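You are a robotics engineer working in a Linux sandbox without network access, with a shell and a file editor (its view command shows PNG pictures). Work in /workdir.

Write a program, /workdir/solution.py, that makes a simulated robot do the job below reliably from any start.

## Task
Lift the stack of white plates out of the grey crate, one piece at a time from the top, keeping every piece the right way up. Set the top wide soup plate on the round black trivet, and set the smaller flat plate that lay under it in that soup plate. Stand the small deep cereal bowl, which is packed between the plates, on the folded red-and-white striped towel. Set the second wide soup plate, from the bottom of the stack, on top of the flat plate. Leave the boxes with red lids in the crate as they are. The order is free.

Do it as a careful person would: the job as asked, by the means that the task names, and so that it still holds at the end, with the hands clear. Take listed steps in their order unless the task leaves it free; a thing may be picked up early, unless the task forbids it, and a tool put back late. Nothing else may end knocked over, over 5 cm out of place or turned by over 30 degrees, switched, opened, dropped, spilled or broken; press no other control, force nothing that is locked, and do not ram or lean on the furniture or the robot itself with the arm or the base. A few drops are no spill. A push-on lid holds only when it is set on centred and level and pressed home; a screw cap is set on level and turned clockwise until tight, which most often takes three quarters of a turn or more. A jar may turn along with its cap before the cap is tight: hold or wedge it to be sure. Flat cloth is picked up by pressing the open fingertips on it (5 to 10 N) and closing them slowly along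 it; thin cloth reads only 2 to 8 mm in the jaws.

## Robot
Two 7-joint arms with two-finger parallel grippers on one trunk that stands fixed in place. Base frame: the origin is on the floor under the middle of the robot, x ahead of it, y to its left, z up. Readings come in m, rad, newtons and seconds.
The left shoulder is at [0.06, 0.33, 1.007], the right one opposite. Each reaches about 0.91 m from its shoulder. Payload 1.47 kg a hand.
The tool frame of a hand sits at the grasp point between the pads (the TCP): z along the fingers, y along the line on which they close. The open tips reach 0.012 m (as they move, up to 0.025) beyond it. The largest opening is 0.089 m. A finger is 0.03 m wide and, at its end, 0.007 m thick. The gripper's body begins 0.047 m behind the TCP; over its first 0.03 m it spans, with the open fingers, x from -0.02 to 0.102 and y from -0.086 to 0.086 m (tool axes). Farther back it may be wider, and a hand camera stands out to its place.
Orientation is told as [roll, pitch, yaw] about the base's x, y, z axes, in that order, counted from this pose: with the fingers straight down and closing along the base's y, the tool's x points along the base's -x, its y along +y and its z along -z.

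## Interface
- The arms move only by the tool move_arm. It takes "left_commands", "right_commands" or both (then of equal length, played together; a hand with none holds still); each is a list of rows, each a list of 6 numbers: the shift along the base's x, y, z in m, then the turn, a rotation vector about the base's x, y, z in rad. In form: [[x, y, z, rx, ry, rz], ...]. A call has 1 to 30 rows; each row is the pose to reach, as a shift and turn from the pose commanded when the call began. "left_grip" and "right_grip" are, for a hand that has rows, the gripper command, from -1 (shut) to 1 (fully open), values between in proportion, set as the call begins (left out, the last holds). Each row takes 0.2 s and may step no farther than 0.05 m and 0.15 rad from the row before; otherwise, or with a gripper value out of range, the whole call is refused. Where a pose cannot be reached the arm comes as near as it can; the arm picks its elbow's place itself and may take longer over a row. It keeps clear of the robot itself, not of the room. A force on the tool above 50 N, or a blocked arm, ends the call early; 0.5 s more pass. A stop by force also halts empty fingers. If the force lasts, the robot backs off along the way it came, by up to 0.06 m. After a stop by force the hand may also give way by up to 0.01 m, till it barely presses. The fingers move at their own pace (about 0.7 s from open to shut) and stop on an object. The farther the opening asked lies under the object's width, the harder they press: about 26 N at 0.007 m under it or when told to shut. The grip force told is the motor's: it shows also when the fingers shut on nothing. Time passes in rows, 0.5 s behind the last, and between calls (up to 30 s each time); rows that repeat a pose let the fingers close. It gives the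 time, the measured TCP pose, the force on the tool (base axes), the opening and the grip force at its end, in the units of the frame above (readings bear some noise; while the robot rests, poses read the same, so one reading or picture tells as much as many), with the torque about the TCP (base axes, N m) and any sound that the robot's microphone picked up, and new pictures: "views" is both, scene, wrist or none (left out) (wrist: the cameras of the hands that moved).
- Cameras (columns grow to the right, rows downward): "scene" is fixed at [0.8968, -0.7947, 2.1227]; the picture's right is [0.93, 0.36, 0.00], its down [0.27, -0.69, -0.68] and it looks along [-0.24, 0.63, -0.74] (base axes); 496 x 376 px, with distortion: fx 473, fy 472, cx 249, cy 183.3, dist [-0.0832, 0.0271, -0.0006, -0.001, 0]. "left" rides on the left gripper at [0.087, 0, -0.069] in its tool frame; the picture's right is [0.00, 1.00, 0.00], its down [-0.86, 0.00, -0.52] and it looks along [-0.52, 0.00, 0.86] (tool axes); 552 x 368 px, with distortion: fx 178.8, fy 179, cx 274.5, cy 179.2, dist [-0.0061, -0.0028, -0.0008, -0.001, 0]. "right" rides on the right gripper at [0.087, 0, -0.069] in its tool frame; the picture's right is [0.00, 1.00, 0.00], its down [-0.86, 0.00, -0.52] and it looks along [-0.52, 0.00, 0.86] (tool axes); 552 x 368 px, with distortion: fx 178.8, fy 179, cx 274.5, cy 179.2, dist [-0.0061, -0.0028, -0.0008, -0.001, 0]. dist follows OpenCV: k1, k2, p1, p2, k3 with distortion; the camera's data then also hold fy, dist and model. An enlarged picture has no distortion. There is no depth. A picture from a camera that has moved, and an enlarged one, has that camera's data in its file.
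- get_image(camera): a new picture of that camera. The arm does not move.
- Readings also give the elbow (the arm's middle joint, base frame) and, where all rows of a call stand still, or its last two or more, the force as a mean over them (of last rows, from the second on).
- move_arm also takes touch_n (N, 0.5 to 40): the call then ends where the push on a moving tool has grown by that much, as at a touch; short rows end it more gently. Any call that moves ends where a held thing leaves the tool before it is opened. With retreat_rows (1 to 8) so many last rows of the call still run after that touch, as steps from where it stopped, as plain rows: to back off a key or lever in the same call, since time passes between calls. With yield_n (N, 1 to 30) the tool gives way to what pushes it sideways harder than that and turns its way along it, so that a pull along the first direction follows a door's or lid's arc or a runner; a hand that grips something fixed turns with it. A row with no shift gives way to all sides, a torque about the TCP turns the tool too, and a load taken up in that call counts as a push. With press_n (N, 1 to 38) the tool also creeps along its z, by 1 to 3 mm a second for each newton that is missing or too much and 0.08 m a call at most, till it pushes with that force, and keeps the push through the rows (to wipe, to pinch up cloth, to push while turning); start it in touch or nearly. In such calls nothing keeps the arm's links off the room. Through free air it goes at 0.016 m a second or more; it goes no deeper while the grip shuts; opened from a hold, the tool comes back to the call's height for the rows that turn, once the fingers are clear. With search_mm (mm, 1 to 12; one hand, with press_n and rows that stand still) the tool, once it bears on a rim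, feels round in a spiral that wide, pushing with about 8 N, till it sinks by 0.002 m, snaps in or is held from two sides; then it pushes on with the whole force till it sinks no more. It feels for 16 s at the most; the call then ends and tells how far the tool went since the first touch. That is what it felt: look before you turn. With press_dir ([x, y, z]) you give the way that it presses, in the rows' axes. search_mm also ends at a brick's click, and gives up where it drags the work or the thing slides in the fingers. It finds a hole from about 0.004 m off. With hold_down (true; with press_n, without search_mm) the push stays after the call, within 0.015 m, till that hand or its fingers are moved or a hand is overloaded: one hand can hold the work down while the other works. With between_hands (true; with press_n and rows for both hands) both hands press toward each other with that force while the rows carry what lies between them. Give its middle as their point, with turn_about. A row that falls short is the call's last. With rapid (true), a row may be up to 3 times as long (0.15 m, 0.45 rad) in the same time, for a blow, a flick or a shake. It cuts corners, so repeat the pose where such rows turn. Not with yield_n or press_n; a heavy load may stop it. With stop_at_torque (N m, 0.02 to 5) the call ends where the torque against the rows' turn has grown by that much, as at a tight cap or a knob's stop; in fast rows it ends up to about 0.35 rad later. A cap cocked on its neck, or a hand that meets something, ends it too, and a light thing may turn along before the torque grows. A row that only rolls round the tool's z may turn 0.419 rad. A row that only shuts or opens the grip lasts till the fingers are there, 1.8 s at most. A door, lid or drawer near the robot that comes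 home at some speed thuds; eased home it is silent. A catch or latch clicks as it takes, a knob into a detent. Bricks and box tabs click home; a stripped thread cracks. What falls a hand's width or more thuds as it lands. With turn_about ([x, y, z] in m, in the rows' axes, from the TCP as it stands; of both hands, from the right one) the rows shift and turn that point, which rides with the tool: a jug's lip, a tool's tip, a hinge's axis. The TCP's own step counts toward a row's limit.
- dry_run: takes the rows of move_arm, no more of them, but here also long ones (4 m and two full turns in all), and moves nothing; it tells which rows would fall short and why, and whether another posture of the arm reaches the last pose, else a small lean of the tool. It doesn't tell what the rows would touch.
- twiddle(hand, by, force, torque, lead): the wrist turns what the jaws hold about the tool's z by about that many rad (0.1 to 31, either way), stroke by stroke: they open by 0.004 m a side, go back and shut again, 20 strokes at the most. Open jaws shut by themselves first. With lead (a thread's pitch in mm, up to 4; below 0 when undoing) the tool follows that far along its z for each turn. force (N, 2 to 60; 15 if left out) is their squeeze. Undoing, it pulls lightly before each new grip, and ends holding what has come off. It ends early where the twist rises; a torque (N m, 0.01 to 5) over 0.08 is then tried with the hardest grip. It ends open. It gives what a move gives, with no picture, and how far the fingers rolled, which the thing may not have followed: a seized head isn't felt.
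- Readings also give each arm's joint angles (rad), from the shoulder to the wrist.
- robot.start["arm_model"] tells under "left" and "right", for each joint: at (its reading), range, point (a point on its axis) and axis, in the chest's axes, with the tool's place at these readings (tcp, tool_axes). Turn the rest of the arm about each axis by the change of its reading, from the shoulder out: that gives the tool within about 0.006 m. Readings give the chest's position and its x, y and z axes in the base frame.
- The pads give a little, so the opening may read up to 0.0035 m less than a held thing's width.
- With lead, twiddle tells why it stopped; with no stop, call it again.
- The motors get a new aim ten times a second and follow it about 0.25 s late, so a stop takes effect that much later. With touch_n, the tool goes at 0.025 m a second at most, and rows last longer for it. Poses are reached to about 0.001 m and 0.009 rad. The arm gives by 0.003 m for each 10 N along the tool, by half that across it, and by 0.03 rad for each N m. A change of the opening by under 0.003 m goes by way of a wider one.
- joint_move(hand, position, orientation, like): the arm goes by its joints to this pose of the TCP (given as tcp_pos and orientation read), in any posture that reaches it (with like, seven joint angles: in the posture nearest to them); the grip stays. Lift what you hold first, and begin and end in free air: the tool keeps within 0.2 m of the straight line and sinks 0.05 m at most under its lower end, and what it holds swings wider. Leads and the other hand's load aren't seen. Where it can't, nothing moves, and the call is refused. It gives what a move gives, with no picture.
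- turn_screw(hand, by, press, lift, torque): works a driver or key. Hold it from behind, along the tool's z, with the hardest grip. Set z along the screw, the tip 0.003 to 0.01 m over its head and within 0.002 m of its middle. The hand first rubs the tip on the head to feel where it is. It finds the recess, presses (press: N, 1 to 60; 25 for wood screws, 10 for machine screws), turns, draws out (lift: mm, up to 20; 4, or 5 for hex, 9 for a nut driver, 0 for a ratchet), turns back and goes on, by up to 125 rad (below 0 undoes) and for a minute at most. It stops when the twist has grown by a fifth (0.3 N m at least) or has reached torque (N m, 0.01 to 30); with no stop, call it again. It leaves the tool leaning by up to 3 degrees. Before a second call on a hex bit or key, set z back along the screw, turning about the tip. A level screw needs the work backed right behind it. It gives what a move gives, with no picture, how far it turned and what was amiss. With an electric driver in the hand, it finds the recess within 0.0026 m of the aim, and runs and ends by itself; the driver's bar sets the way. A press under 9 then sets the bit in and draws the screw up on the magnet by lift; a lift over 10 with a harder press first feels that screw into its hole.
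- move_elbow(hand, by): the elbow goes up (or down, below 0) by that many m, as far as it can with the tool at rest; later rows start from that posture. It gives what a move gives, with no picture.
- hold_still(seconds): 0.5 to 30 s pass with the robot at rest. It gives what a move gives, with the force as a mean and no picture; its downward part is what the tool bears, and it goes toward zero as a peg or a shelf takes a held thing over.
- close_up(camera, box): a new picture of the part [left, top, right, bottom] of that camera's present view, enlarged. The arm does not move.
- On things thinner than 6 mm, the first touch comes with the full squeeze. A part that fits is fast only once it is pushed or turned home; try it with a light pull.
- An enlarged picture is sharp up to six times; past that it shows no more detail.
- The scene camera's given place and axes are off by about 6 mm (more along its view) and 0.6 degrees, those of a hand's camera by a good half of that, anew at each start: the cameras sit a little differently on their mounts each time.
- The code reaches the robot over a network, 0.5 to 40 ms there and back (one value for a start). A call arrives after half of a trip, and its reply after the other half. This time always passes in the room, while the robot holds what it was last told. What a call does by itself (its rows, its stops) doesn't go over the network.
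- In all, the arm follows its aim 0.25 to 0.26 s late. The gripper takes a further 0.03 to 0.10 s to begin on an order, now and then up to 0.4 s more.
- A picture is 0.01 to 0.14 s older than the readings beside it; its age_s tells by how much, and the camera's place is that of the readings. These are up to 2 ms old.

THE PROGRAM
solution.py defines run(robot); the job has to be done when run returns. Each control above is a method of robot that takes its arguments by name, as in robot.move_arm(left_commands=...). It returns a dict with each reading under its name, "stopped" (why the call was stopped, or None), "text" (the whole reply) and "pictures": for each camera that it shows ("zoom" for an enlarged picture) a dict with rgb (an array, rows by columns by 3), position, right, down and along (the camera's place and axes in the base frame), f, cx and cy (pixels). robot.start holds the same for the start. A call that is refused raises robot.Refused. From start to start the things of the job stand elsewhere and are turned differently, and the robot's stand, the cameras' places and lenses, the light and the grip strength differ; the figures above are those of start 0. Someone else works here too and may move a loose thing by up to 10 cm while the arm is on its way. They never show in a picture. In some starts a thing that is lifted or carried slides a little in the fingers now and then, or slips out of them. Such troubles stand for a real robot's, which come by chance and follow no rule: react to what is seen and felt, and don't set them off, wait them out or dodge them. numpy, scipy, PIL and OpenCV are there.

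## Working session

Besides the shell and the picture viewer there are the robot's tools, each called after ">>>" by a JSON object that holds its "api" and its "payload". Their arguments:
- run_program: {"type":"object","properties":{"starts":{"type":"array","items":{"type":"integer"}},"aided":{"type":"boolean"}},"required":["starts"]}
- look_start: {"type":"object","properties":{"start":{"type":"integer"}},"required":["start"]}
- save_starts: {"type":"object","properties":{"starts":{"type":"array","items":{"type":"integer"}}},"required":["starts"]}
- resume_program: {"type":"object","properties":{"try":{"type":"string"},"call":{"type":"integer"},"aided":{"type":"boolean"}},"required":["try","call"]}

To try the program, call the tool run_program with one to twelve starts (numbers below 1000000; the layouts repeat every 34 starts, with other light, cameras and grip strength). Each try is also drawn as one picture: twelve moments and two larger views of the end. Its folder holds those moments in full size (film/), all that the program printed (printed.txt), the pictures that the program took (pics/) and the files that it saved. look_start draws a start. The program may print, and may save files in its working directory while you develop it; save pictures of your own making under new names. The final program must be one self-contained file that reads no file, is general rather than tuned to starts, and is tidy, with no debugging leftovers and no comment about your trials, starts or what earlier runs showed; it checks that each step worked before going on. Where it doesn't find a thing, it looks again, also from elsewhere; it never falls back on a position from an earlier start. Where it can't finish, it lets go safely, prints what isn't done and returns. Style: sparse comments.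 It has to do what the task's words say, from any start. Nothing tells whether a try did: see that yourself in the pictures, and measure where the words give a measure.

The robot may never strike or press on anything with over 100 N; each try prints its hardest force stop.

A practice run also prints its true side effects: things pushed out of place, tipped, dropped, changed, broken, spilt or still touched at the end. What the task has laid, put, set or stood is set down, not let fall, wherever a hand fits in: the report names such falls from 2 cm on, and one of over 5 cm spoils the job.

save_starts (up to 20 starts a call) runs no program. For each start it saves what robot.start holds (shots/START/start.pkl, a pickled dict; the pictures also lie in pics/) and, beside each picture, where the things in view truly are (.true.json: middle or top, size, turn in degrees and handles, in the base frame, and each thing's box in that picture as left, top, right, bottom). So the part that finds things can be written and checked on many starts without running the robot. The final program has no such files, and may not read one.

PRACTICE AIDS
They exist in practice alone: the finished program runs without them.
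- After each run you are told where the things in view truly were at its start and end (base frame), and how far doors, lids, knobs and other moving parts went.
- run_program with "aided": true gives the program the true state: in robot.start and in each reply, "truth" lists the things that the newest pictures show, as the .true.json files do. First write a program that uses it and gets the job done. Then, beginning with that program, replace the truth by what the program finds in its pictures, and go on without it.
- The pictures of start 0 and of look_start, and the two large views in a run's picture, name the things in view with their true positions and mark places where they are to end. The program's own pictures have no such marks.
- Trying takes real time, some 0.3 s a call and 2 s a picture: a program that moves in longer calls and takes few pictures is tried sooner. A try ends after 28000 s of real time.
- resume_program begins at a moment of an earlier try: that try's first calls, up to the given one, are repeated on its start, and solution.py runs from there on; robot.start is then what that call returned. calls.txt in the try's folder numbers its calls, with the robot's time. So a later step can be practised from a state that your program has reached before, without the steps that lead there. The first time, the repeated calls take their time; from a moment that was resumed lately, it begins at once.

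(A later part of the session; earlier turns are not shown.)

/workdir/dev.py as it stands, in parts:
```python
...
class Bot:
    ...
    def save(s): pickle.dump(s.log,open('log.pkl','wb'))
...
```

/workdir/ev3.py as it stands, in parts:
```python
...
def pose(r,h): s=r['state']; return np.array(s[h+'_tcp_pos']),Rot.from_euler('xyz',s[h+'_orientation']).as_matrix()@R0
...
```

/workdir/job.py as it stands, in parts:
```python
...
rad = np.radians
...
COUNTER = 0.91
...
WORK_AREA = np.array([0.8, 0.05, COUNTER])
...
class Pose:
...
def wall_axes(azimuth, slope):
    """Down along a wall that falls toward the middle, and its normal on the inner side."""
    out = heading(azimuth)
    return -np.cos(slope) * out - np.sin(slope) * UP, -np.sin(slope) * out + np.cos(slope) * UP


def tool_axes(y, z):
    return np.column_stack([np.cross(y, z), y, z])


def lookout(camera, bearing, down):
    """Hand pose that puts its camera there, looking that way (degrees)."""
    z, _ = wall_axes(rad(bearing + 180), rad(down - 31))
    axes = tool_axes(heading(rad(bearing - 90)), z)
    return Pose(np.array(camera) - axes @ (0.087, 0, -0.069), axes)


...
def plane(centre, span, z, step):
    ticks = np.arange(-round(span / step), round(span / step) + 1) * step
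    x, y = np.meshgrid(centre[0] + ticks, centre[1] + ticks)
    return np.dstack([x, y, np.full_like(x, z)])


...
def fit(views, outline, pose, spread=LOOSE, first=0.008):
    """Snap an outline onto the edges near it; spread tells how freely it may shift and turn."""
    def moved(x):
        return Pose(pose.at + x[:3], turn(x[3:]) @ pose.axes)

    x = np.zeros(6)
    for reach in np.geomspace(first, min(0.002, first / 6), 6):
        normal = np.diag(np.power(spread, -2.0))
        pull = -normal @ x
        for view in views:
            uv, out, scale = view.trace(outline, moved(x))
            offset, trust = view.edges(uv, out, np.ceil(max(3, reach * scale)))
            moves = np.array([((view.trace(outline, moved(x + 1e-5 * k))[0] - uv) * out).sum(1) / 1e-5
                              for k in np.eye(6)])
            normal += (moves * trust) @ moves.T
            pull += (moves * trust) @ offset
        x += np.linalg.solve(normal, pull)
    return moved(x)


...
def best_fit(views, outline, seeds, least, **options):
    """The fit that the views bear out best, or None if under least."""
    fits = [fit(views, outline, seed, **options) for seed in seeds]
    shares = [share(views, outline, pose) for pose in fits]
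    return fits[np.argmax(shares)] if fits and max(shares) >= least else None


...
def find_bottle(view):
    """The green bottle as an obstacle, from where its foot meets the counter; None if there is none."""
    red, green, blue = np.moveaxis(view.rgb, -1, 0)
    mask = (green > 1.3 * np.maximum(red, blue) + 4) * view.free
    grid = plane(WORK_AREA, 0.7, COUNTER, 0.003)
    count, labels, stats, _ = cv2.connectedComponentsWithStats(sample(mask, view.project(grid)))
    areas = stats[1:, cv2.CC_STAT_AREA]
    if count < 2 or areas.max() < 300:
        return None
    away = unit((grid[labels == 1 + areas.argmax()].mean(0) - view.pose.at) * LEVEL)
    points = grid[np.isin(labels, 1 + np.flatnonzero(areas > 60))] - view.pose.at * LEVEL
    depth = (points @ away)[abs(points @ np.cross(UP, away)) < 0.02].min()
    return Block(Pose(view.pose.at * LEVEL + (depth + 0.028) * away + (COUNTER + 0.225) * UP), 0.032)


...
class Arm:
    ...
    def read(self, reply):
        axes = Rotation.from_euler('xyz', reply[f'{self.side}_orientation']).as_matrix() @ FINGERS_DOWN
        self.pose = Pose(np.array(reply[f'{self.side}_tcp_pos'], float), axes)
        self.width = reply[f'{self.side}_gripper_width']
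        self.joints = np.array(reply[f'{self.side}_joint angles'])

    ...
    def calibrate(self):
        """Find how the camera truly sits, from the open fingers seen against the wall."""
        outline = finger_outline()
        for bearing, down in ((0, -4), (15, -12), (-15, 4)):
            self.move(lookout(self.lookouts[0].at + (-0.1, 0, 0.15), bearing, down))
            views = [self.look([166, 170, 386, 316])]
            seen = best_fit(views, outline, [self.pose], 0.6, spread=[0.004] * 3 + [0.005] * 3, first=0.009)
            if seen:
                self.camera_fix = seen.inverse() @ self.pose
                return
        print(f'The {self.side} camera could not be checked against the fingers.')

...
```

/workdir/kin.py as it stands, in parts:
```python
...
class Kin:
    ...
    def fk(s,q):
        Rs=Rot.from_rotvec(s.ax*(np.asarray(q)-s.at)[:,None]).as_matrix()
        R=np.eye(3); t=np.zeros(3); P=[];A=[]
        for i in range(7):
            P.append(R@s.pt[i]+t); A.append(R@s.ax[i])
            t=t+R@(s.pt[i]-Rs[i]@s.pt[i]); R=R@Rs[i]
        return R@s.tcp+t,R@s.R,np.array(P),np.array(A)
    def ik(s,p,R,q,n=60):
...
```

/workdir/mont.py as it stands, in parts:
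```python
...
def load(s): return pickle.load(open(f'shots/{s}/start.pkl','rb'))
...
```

View /workdir/view/a.png

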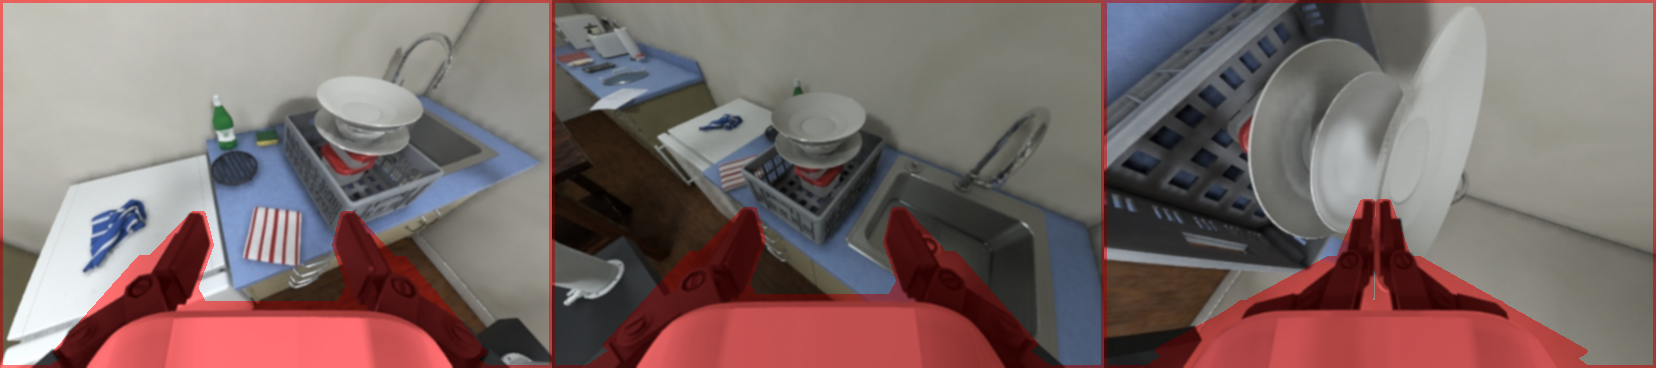

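```bash
cd /workdir && python - <<'E'
s=open('job.py').read()
s=s.replace("""            seen = best_fit(views, outline, [self.pose], 0.6, spread=[0.004] * 3 + [0.005] * 3, first=0.009)""","""            seeds = [self.pose + self.pose.axes @ (x, 0, z) for x in (-.005, 0, .005) for z in (-.006, 0, .006)]
            seen = best_fit(views, outline, seeds, 0.75, spread=[0.004] * 3 + [0.005] * 3, first=0.006)""")
s=s.replace("grid = plane(WORK_AREA, 0.7, COUNTER, 0.003)","grid = plane(WORK_AREA, 0.7, COUNTER + 0.013, 0.003)")
s=s.replace("for reach in np.geomspace(first, min(0.002, first / 6), 6):","for reach in np.geomspace(first, 0.001, 7):")
open('job.py','w').write(s)
E
python ev5.py | cut -c1-50,110-140
```

```text
start0 [ 0.04  0.01 -0.08] [ 0.05  0.02 -0.09] toptle [2. 0.] towel [0. 1.] triv 
start2 [ 0.05  0.   -0.09] [ 0.05  0.02 -0.08] toptle [3. 3.] towel [1. 2.] triv 
start10 [ 0.05  0.02 -0.1 ] [ 0.04  0.01 -0.11] tottle [1. 1.] towel [-1.  0.] tr
start12 [ 0.05  0.01 -0.1 ] [ 0.05  0.04 -0.1 ] tottle [6. 0.] towel [-5.  2.] tr
start13 [ 0.05  0.01 -0.1 ] [-3.61  2.33  3.97] tottle [3. 3.] towel [-5. -3.] tr
start3 [ 0.06 -0.03 -0.09] [ 0.06  0.01 -0.11] toptle [-7. -1.] towel [-6. -1.] t
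start4 [ 0.05  0.02 -0.09] [ 0.03 -0.02 -0.07] tope [2. 0.] towel [-1.  1.] triv 
start5 [ 0.06  0.02 -0.11] [ 0.06  0.01 -0.07] toptle [2. 0.] towel [-5. -1.] tri
start6 [ 0.06 -0.02 -0.09] [ 0.05  0.01 -0.09] toptle [-0. -3.] towel [-4. -1.] t
start7 [ 0.05 -0.   -0.09] [ 0.06  0.02 -0.09] toptle [-3. -0.] towel [-6.  1.] t
start8 [ 0.05  0.03 -0.11] [ 0.05 -0.02 -0.09] tope [10. -0.] towel [-1.  1.] tri
start9 [ 0.05  0.01 -0.09] [ 0.03  0.04 -0.1 ] toptle [5. 1.] towel [-2.  3.] tri
```

>>> {"api": "run_program", "payload": {"starts": [1], "aided": true}}

```text
start 1: the program crashed; ended at 275 s after 206 calls; force stops 0; side effects: small bowl broken; small bowl was dropped, not set down; cereal bowl was let fall 6134 cm into its place; picture: runs/014_start1/film.png
truly, at the start (base frame, m): striped soup bowl middle [0.709, -0.075, 1.188], turned 0.0 degrees; trivet middle [0.836, 0.253, 0.919], turned -86.0 degrees; side plate middle [0.7, -0.08, 1.168], turned 0.0 degrees; cereal bowl middle [0.7, -0.08, 1.129], turned 0.0 degrees; folded tea towel middle [0.555, 0.272, 0.918], turned -76.0 degrees; striped soup bowl middle [0.7, -0.08, 1.113], turned 0.0 degrees
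truly, at the end (base frame, m): striped soup bowl middle [0.834, 0.252, 0.952], turned -21.0 degrees; trivet middle [0.836, 0.253, 0.919], turned -86.0 degrees; side plate middle [0.827, 0.257, 0.949], turned 17.0 degrees; cereal bowl middle [14.893, 8.381, -60.027], turned -141.0 degrees; folded tea towel middle [0.555, 0.272, 0.918], turned -76.0 degrees; striped soup bowl middle [0.7, -0.08, 1.114], turned 0.0 degrees; oblong box lid middle [0.7, -0.08, 1.081], turned 0.0 degrees; food box middle [0.7, -0.08, 1.052], turned 0.0 degrees; square box lid middle [0.7, -0.08, 1.013], turned 0.0 degrees
truly, parts that move: top sink unit drawer slides from 0 (shut) to 475 (open) mm: 0 at the start, 0 to 0 on the way, 0 at the end
Traceback (most recent call last):
  File "/workdir/wrap.py", line 41, in run
    try: job.run(p)
         ~~~~~~~^^^
  File "/workdir/job.py", line 828, in run
    Job(robot).run()
    ~~~~~~~~~~~~~~^^
  File "/workdir/job.py", line 824, in run
    self.shift(piece)
    ~~~~~~~~~~^^^^^^^
  File "/workdir/job.py", line 814, in shift
    raise NotFound(trouble)
job.NotFound: it is not where it was
```

```bash
cd /workdir && cut -c1-170 $(ls -d runs/* | tail -1)/trace.txt | head -70
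```

```text
2 8 r  [0.4322, -0.3766, 1.3467] F [-0.6, -0.2, 0.7] T0.04 w 0.0888 q56 [1.  1.1] 
       cereal b [0.7, -0.08, 1.129] t0 | folded t [0.555, 0.272, 0.918] t0 | side pla [0.7, -0.08, 1.168] t0 | striped  [0.7, -0.08, 1.113] t0 | striped  [0.709, -0.075, 
   ~ best_fit [0.443, -0.3735, 1.4675] t55 [0.968] r0.047
6 17 l  [0.4546, 0.2377, 1.316] F [0.0, 0.6, 0.6] T0.03 w 0.0888 q56 [0.2 0.4] 
   ~ best_fit [0.4585, 0.2379, 1.4311] t55 [0.964] r0.047
11 25 r joint_move [0.4333, -0.3771, 1.3467] F [0.3, -0.5, -0.6] T0.01 w 0.0888 q56 [0.2 0.8] 
   ~ find_bottle [1.0226, 0.2807, 1.135] t0
   ~ best_fit [0.7013, -0.0783, 1.0837] t0 [0.371 0.462] r0.218
   ~ best_fit [0.7085, -0.0742, 1.213] t1 [0.929 0.568] r0.127
   ~ best_fit [0.8408, 0.2513, 0.9246] t0 [0.931] r0.090
   ~ plan_hold az 168 skew 0
28 44 l pick [0.5272, -0.0364, 1.2993] F [-0.6, -0.4, -0.5] T0.08 w 0.0276 q56 [0.4 0.8] 
       oblong b [0.7, -0.08, 1.081] t0 | plastic  [0.7, -0.08, 0.995] t0 | square b [0.7, -0.08, 1.013] t0
   ~ best_fit [0.7091, -0.072, 1.2099] t0 [0.824] r0.127
30 46 l pick [0.5567, -0.04, 1.2368] F [0.0, -0.3, -0.2] T0.01 w 0.0276 q56 [0.4 0.6] 
   ~ best_fit [0.7094, -0.0729, 1.2096] t0 [0.754] r0.127
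32 46 l pick [0.5667, -0.0434, 1.2301] F [0.9, 0.0, 0.3] T0.02 w 0.0276 q56 [0.4 0.6] 
33 48 l pick [0.5968, -0.0473, 1.208] F [-1.2, -0.6, 0.8] T0.03 w 0.0276 q56 [0.4 0.6] 
34 49 l grip<pick [0.5969, -0.0472, 1.2078] F [0.2, 0.4, 0.0] T0.06 w 0.0118 q56 [0.4 0.6] 
35 52 l grip<pick [0.5972, -0.0482, 1.2079] F [-0.1, -0.4, 0.0] T0.55 w 0.0044 q56 [0.4 0.6] 
36 54 l lift [0.5971, -0.0479, 1.2419] F [0.2, -0.4, -5.0] T0.59 w 0.0044 q56 [0.4 0.6] 
       striped  [0.711, -0.077, 1.224] t0
       striped  [0.711, -0.077, 1.225] t0
   ~ best_fit [0.7142, -0.0747, 1.2461] t1 [0.754 0.394] r0.127
   ~ measure bite 0.0331 droop 0.000
39 56 l carry [0.5934, -0.0474, 1.3253] F [0.0, -0.4, -5.3] T0.60 w 0.0044 q56 [0.4 0.9] 
40 62 l carry [0.7421, 0.317, 1.2418] F [-0.2, 0.7, -5.7] T0.62 w 0.0044 q56 [0.  0.7] 
       dish soa [1.01, 0.28, 1.022] t0 | striped  [0.837, 0.248, 1.225] t1
   ~ best_fit [0.8376, 0.2493, 1.2472] t1 [0.809 0.251] r0.127
   ~ measure bite 0.0360 droop 0.001
   ~ best_fit [0.8385, 0.2546, 0.9237] t0 [0.918] r0.090
43 65 l carry [0.7421, 0.3189, 1.0899] F [1.2, 0.8, -4.4] T0.58 w 0.0044 q56 [0.  0.4] 
       striped  [0.837, 0.25, 1.073] t0
   ~ best_fit [0.8386, 0.2515, 1.0943] t1 [0.938 0.191] r0.127
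   ~ measure bite 0.0351 droop 0.000
   ~ best_fit [0.838, 0.2547, 0.9245] t0 [0.876] r0.090
46 68 l set_down [0.7403, 0.3192, 0.9949] F [0.0, 0.1, -4.5] T0.62 w 0.0044 q56 [0.  0.2] 
47 70 l set_down [0.7405, 0.3194, 0.9684] F [0.3, 0.3, -3.2] T0.46 w 0.004 q56 [0.  0.1] {'stopped in row 11 (left hand)': 'the force on the tool changed by as much as wa
48 72 l grip<let_go [0.7401, 0.3191, 0.9677] F [0.8, -0.1, 0.2] T0.04 w 0.02 q56 [0.  0.1] 
49 74 l let_go [0.7029, 0.3432, 1.0] F [-0.1, 0.5, -0.9] T0.05 w 0.02 q56 [0.  0.2] 
55 87 l joint_move [0.4548, 0.2375, 1.3154] F [0.5, 0.2, 0.5] T0.02 w 0.0885 q56 [0.  0.4] 
       striped  [0.836, 0.251, 0.952] t0
   ~ best_fit [0.8364, 0.2504, 0.9789] t2 [0.734] r0.127
   ~ best_fit [0.7005, -0.0796, 1.1817] t1 [0.928 0.864] r0.099
   ~ best_fit [0.8354, 0.2505, 0.9801] t2 [0.733] r0.127
   ~ plan_hold az 127 skew 0
70 98 l pick [0.5995, 0.0531, 1.2507] F [0.2, 0.1, 0.7] T0.02 w 0.0236 q56 [1.  0.5] 
   ~ best_fit [0.7026, -0.08, 1.1771] t0 [0.955] r0.099
72 99 l pick [0.6206, 0.0268, 1.1926] F [-0.8, 0.4, -0.7] T0.01 w 0.0236 q56 [1.2 0.5] 
   ~ best_fit [0.7015, -0.0797, 1.1783] t0 [0.94] r0.099
74 100 l pick [0.6269, 0.0176, 1.1903] F [0.6, -1.1, 0.5] T0.02 w 0.0236 q56 [1.2 0.5] 
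75 101 l pick [0.6405, 0.0006, 1.1803] F [0.0, 0.6, 0.0] T0.02 w 0.0236 q56 [1.3 0.5] 
76 102 l grip<pick [0.6404, 0.0006, 1.1803] F [-0.5, 0.2, -0.5] T0.02 w 0.0117 q56 [1.3 0.5] 
77 104 l grip<pick [0.6406, 0.0007, 1.1804] F [-0.5, -0.1, 0.4] T0.27 w 0.0048 q56 [1.3 0.5] 
78 106 l lift [0.6409, 0.0018, 1.2161] F [1.1, 0.1, -4.8] T0.34 w 0.0051 q56 [1.2 0.5] 
       side pla [0.701, -0.079, 1.204] t2
   ~ best_fit [0.7013, -0.0781, 1.2146] t2 [0.857 0.499] r0.099
   ~ measure bite 0.0242 droop 0.004
81 108 l carry [0.6422, -0.0034, 1.3154] F [0.4, -0.4, -3.3] T0.29 w 0.0051 q56 [0.7 0.9] 
82 112 l carry [0.7534, 0.305, 1.2548] F [0.2, -1.2, -2.7] T0.32 w 0.0051 q56 [1. 1.] 
       side pla [0.833, 0.25, 1.222] t14
   ~ best_fit [0.8324, 0.2508, 1.2341] t14 [0.869 0.254] r0.099
   ~ measure bite 0.0263 droop 0.006
   ~ best_fit [0.8371, 0.253, 0.975] t1 [0.908] r0.127
85 115 l carry [0.7578, 0.3062, 1.1029] F [-0.8, 0.0, -4.1] T0.35 w 0.0051 q56 [1.2 0.7] 
       side pla [0.837, 0.252, 1.07] t14
   ~ best_fit [0.8399, 0.2517, 1.081] t14 [0.898 0.27 ] r0.099
   ~ measure bite 0.0235 droop 0.006
   ~ best_fit [0.8371, 0.2529, 0.9739] t1 [0.832] r0.127
88 117 l set_down [0.755, 0.3075, 1.0279] F [0.1, -0.3, -2.1] T0.40 w 0.0051 q56 [1.4 0.7] 
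```

```bash
cd /workdir && wc -l job.py; cut -c1-210 runs/014_start1/trace.txt | sed -n 71,122p
```

```text
828 job.py
89 121 l set_down [0.7555, 0.3084, 0.9914] F [0.3, 1.4, -2.7] T0.09 w 0.0051 q56 [1.5 0.7] {'stopped in row 14 (left hand)': 'the force on the tool changed by as much as was asked; the commanded p'}
90 122 l let_in [0.757, 0.3068, 0.9943] F [-1.7, 0.5, -0.3] T0.04 w 0.0125 q56 [1.5 0.7] 
91 124 l let_in [0.7582, 0.3066, 0.9903] F [-1.2, 0.6, -1.8] T0.06 w 0.0125 q56 [1.1 0.7] 
92 124 l let_in [0.7625, 0.304, 0.9946] F [-2.3, 1.6, -2.3] T0.05 w 0.0273 q56 [1.1 0.8] 
93 126 l let_in [0.7627, 0.3023, 0.9923] F [0.4, -1.7, 2.3] T0.06 w 0.026 q56 [0.8 1. ] 
94 130 l let_in [0.7454, 0.3136, 1.0049] F [-0.9, 0.3, 0.1] T0.03 w 0.0264 q56 [0.8 1. ] 
95 131 l let_in [0.7332, 0.322, 1.0312] F [-0.6, 1.0, -0.7] T0.03 w 0.0264 q56 [0.7 1. ] 
101 140 l joint_move [0.4552, 0.2373, 1.3151] F [-0.2, -0.1, -0.4] T0.06 w 0.0881 q56 [0.  0.4] 
       side pla [0.827, 0.257, 0.949] t4 | striped  [0.834, 0.252, 0.952] t0
   ~ best_fit [0.8371, 0.257, 0.9557] t3 [0.932] r0.099
   ~ best_fit [0.6975, -0.0804, 1.1685] t3 [0.745 0.601] r0.073
   ~ find_towel None
   ~ find_towel [0.5559, 0.2723, 0.928] t0
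   ~ plan_hold az 173 skew 35
124 161 r pick [0.603, -0.077, 1.2743] F [0.1, -0.3, 0.1] T0.01 w 0.0336 q56 [0.  1.2] 
   ~ best_fit [0.6999, -0.0761, 1.1621] t0 [0.956] r0.073
126 162 r pick [0.6184, -0.0718, 1.1988] F [-0.2, 1.6, 0.1] T0.04 w 0.0336 q56 [0.1 1.1] 
   ~ best_fit [0.7005, -0.0765, 1.1613] t0 [0.942] r0.073
128 163 r pick [0.6216, -0.0733, 1.1866] F [-0.7, -0.1, 0.7] T0.03 w 0.0336 q56 [0.1 1.1] 
129 165 r pick [0.6292, -0.0751, 1.153] F [0.4, 0.1, 0.9] T0.05 w 0.0336 q56 [0. 1.] 
130 166 r grip<pick [0.6291, -0.0751, 1.153] F [1.2, 0.4, 0.0] T0.02 w 0.0207 q56 [0. 1.] 
131 167 r grip<pick [0.6292, -0.0752, 1.1529] F [0.9, 0.1, 0.3] T0.10 w 0.0133 q56 [0. 1.] 
132 169 r lift [0.6295, -0.0747, 1.1879] F [0.4, -0.3, -2.5] T0.26 w 0.0133 q56 [-0.   1.1] 
       cereal b [0.7, -0.078, 1.164] t0 | striped  [0.7, -0.08, 1.114] t0
   ~ best_fit [0.6992, -0.0763, 1.1977] t1 [0.219 0.792] r0.073
   ~ measure bite 0.0343 droop 0.001
135 171 r carry [0.6301, -0.0752, 1.2697] F [0.1, 0.0, -2.7] T0.25 w 0.0133 q56 [-0.1  1.3] 
136 175 r carry [0.4792, 0.1522, 1.2562] F [-0.2, -0.4, -2.9] T0.20 w 0.0133 q56 [-0.6  1.3] {'right hand out of reach, approache': 'row 15 (row 15: joint 1 at its end (1 is at the shoulder); short by 0.'}
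137 176 r carry [0.478, 0.1531, 1.256] F [0.4, 0.3, -3.0] T0.21 w 0.0133 q56 [-0.6  1.3] {'right hand out of reach, approache': 'row 1 (row 1: joint 1 at its end (1 is at the shoulder); short by 0.01'}
138 176 r carry [0.4775, 0.1545, 1.2566] F [0.0, -0.9, -3.7] T0.23 w 0.0133 q56 [-0.6  1.3] {'right hand out of reach, approache': 'row 1 (row 1: joint 1 at its end (1 is at the shoulder); short by 0.01'}
139 177 r carry [0.4761, 0.1561, 1.257] F [0.3, -0.2, -3.9] T0.23 w 0.0133 q56 [-0.6  1.3] {'right hand out of reach, approache': 'row 1 (row 1: joint 1 at its end (1 is at the shoulder); short by 0.01'}
140 178 r carry [0.4749, 0.1572, 1.2571] F [0.4, 0.0, -3.5] T0.23 w 0.0133 q56 [-0.6  1.3] {'right hand out of reach, approache': 'row 1 (row 1: joint 1 at its end (1 is at the shoulder); short by 0.01'}
141 178 r carry [0.4738, 0.1584, 1.257] F [0.3, -0.3, -4.1] T0.24 w 0.0133 q56 [-0.6  1.3] {'right hand out of reach, approache': 'row 1 (row 1: joint 1 at its end (1 is at the shoulder); short by 0.01'}
the cereal bowl: the right arm falls short
143 183 r grip<withdraw [0.4326, -0.3768, 1.3471] F [0.2, 0.0, 0.7] T0.02 w 0.0887 q56 [-0.7  0.9] {'heard': 'crash, thud'}
144 185 r joint_move [0.4336, -0.3769, 1.3472] F [-0.4, -0.2, 0.2] T0.04 w 0.0889 q56 [0.2 0.8] 
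       cereal b [14.893, 8.381, -60.027] t143
   ~ best_fit None r0.073
   ~ best_fit None r0.073
   ~ best_fit None r0.073
   ~ best_fit None r0.073
   ~ best_fit [0.7146, 0.3281, 1.0661] t1 [0.741] r0.073
   ~ plan_hold az 149 skew 55
151 198 r pick [0.5675, 0.2887, 1.2323] F [-1.2, -1.1, 1.9] T0.11 w 0.0887 q56 [-0.1  0.6] 
152 199 r pick [0.5857, 0.3084, 1.1717] F [0.0, -0.7, 0.5] T0.04 w 0.034 q56 [-0.1  0.5] 
   ~ best_fit None r0.073
the cereal bowl: it is not where it was
   ~ best_fit [0.7149, 0.3273, 1.064] t3 [0.747] r0.073
   ~ plan_hold az 149 skew 55
162 213 r pick [0.5679, 0.2881, 1.231] F [0.0, 0.8, -0.4] T0.04 w 0.0885 q56 [-0.2  0.6] 
163 214 r pick [0.5853, 0.3121, 1.1686] F [-0.4, 0.0, -0.3] T0.03 w 0.0337 q56 [-0.2  0.4] 
   ~ best_fit None r0.073
```

```bash
cd /workdir && python - <<'E'
import pickle,numpy as np
from job import *
from kin import Kin
np.set_printoptions(precision=2,suppress=True,linewidth=200)
log=pickle.load(open('runs/014_start1/log.pkl','rb'))
for r in log:
    s=r['state']
    if r['tag'].startswith(('pick','carry')) and r['n']<140: print(r['n'],r['cam'],np.array(s[r['cam']+'_joint angles']),s[r['cam']+'_finger_force']) if (r['cam']=='left')==(r['n']<100) else 0
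st=pickle.load(open('shots/1/start.pkl','rb'))
def best(h,pose,seed):
    K=Kin(st,h); out=[]
    for k in range(60):
        q,e=K.ik(pose.at,pose.axes,np.array(seed)+np.random.randn(7)*[.5,.1,.5,.1,.3,.1,.3])
        if e<1e-3: out.append((K.fk(q)[2][3][2]-.01*abs(q[2]),q))
    return max(out,key=lambda a:a[0])[1]
def hand(at,bearing,slope):
    d,n=wall_axes(rad(bearing+180),rad(slope)); return Pose(np.array(at),tool_axes(n,d))
print(best('left',hand((.72,.2,1.33),-20,33),[0,.3,0,1.2,0,.6,1.5]))
print(best('right',lookout((.66,-.22,1.42),15,85),[-.2,.3,0,1.2,0,1,0]),lookout((.66,-.22,1.42),15,85).at)
print(best('left',lookout((0.31, 0.58, 1.43), -25, 56),[-.8,-.5,0,2,1,1,0]))
from PIL import Image
i=[k for k,r in enumerate(log) if 103<r['n']<123 and r['cam']=='left']; print([log[k]['n'] for k in i])
Image.fromarray(np.hstack([log[k]['pictures']['left']['rgb'] for k in i[-3:]])).save('view/a.png')
E
```

```text
29 left [-0.85 -0.59  1.2   1.63  0.36  0.78  1.8 ] 0.1
31 left [-0.93 -0.58  1.32  1.74  0.38  0.62  1.79] 0.0
41 left [-1.06  0.5   1.29  1.4   0.02  0.74  0.94] 19.3
44 left [-1.15  0.6   1.29  1.79  0.03  0.37  0.81] 19.7
71 left [ 0.76 -0.14 -0.36  1.88  1.03  0.53  0.34] 0.1
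73 left [ 0.79 -0.02 -0.35  1.88  1.24  0.46  0.14] 0.0
83 left [ 0.36  0.33 -0.63  1.26  1.    1.01  0.51] 20.2
86 left [ 0.36  0.32 -0.52  1.63  1.21  0.74  0.17] 19.7
125 right [ 2.46 -0.34 -1.87  1.22  0.02  1.24 -1.06] 0.1
127 right [ 2.42 -0.36 -1.87  1.42  0.05  1.09 -1.11] 0.1
[0.16 0.14 0.   1.32 0.25 0.71 1.27]
[ 0.16  0.05 -0.01  1.23  0.07  1.23 -0.11] [ 0.63 -0.23  1.31]
[-1.41 -0.38 -0.01  1.8   1.15  1.89 -1.56]
[108, 114, 120]
```

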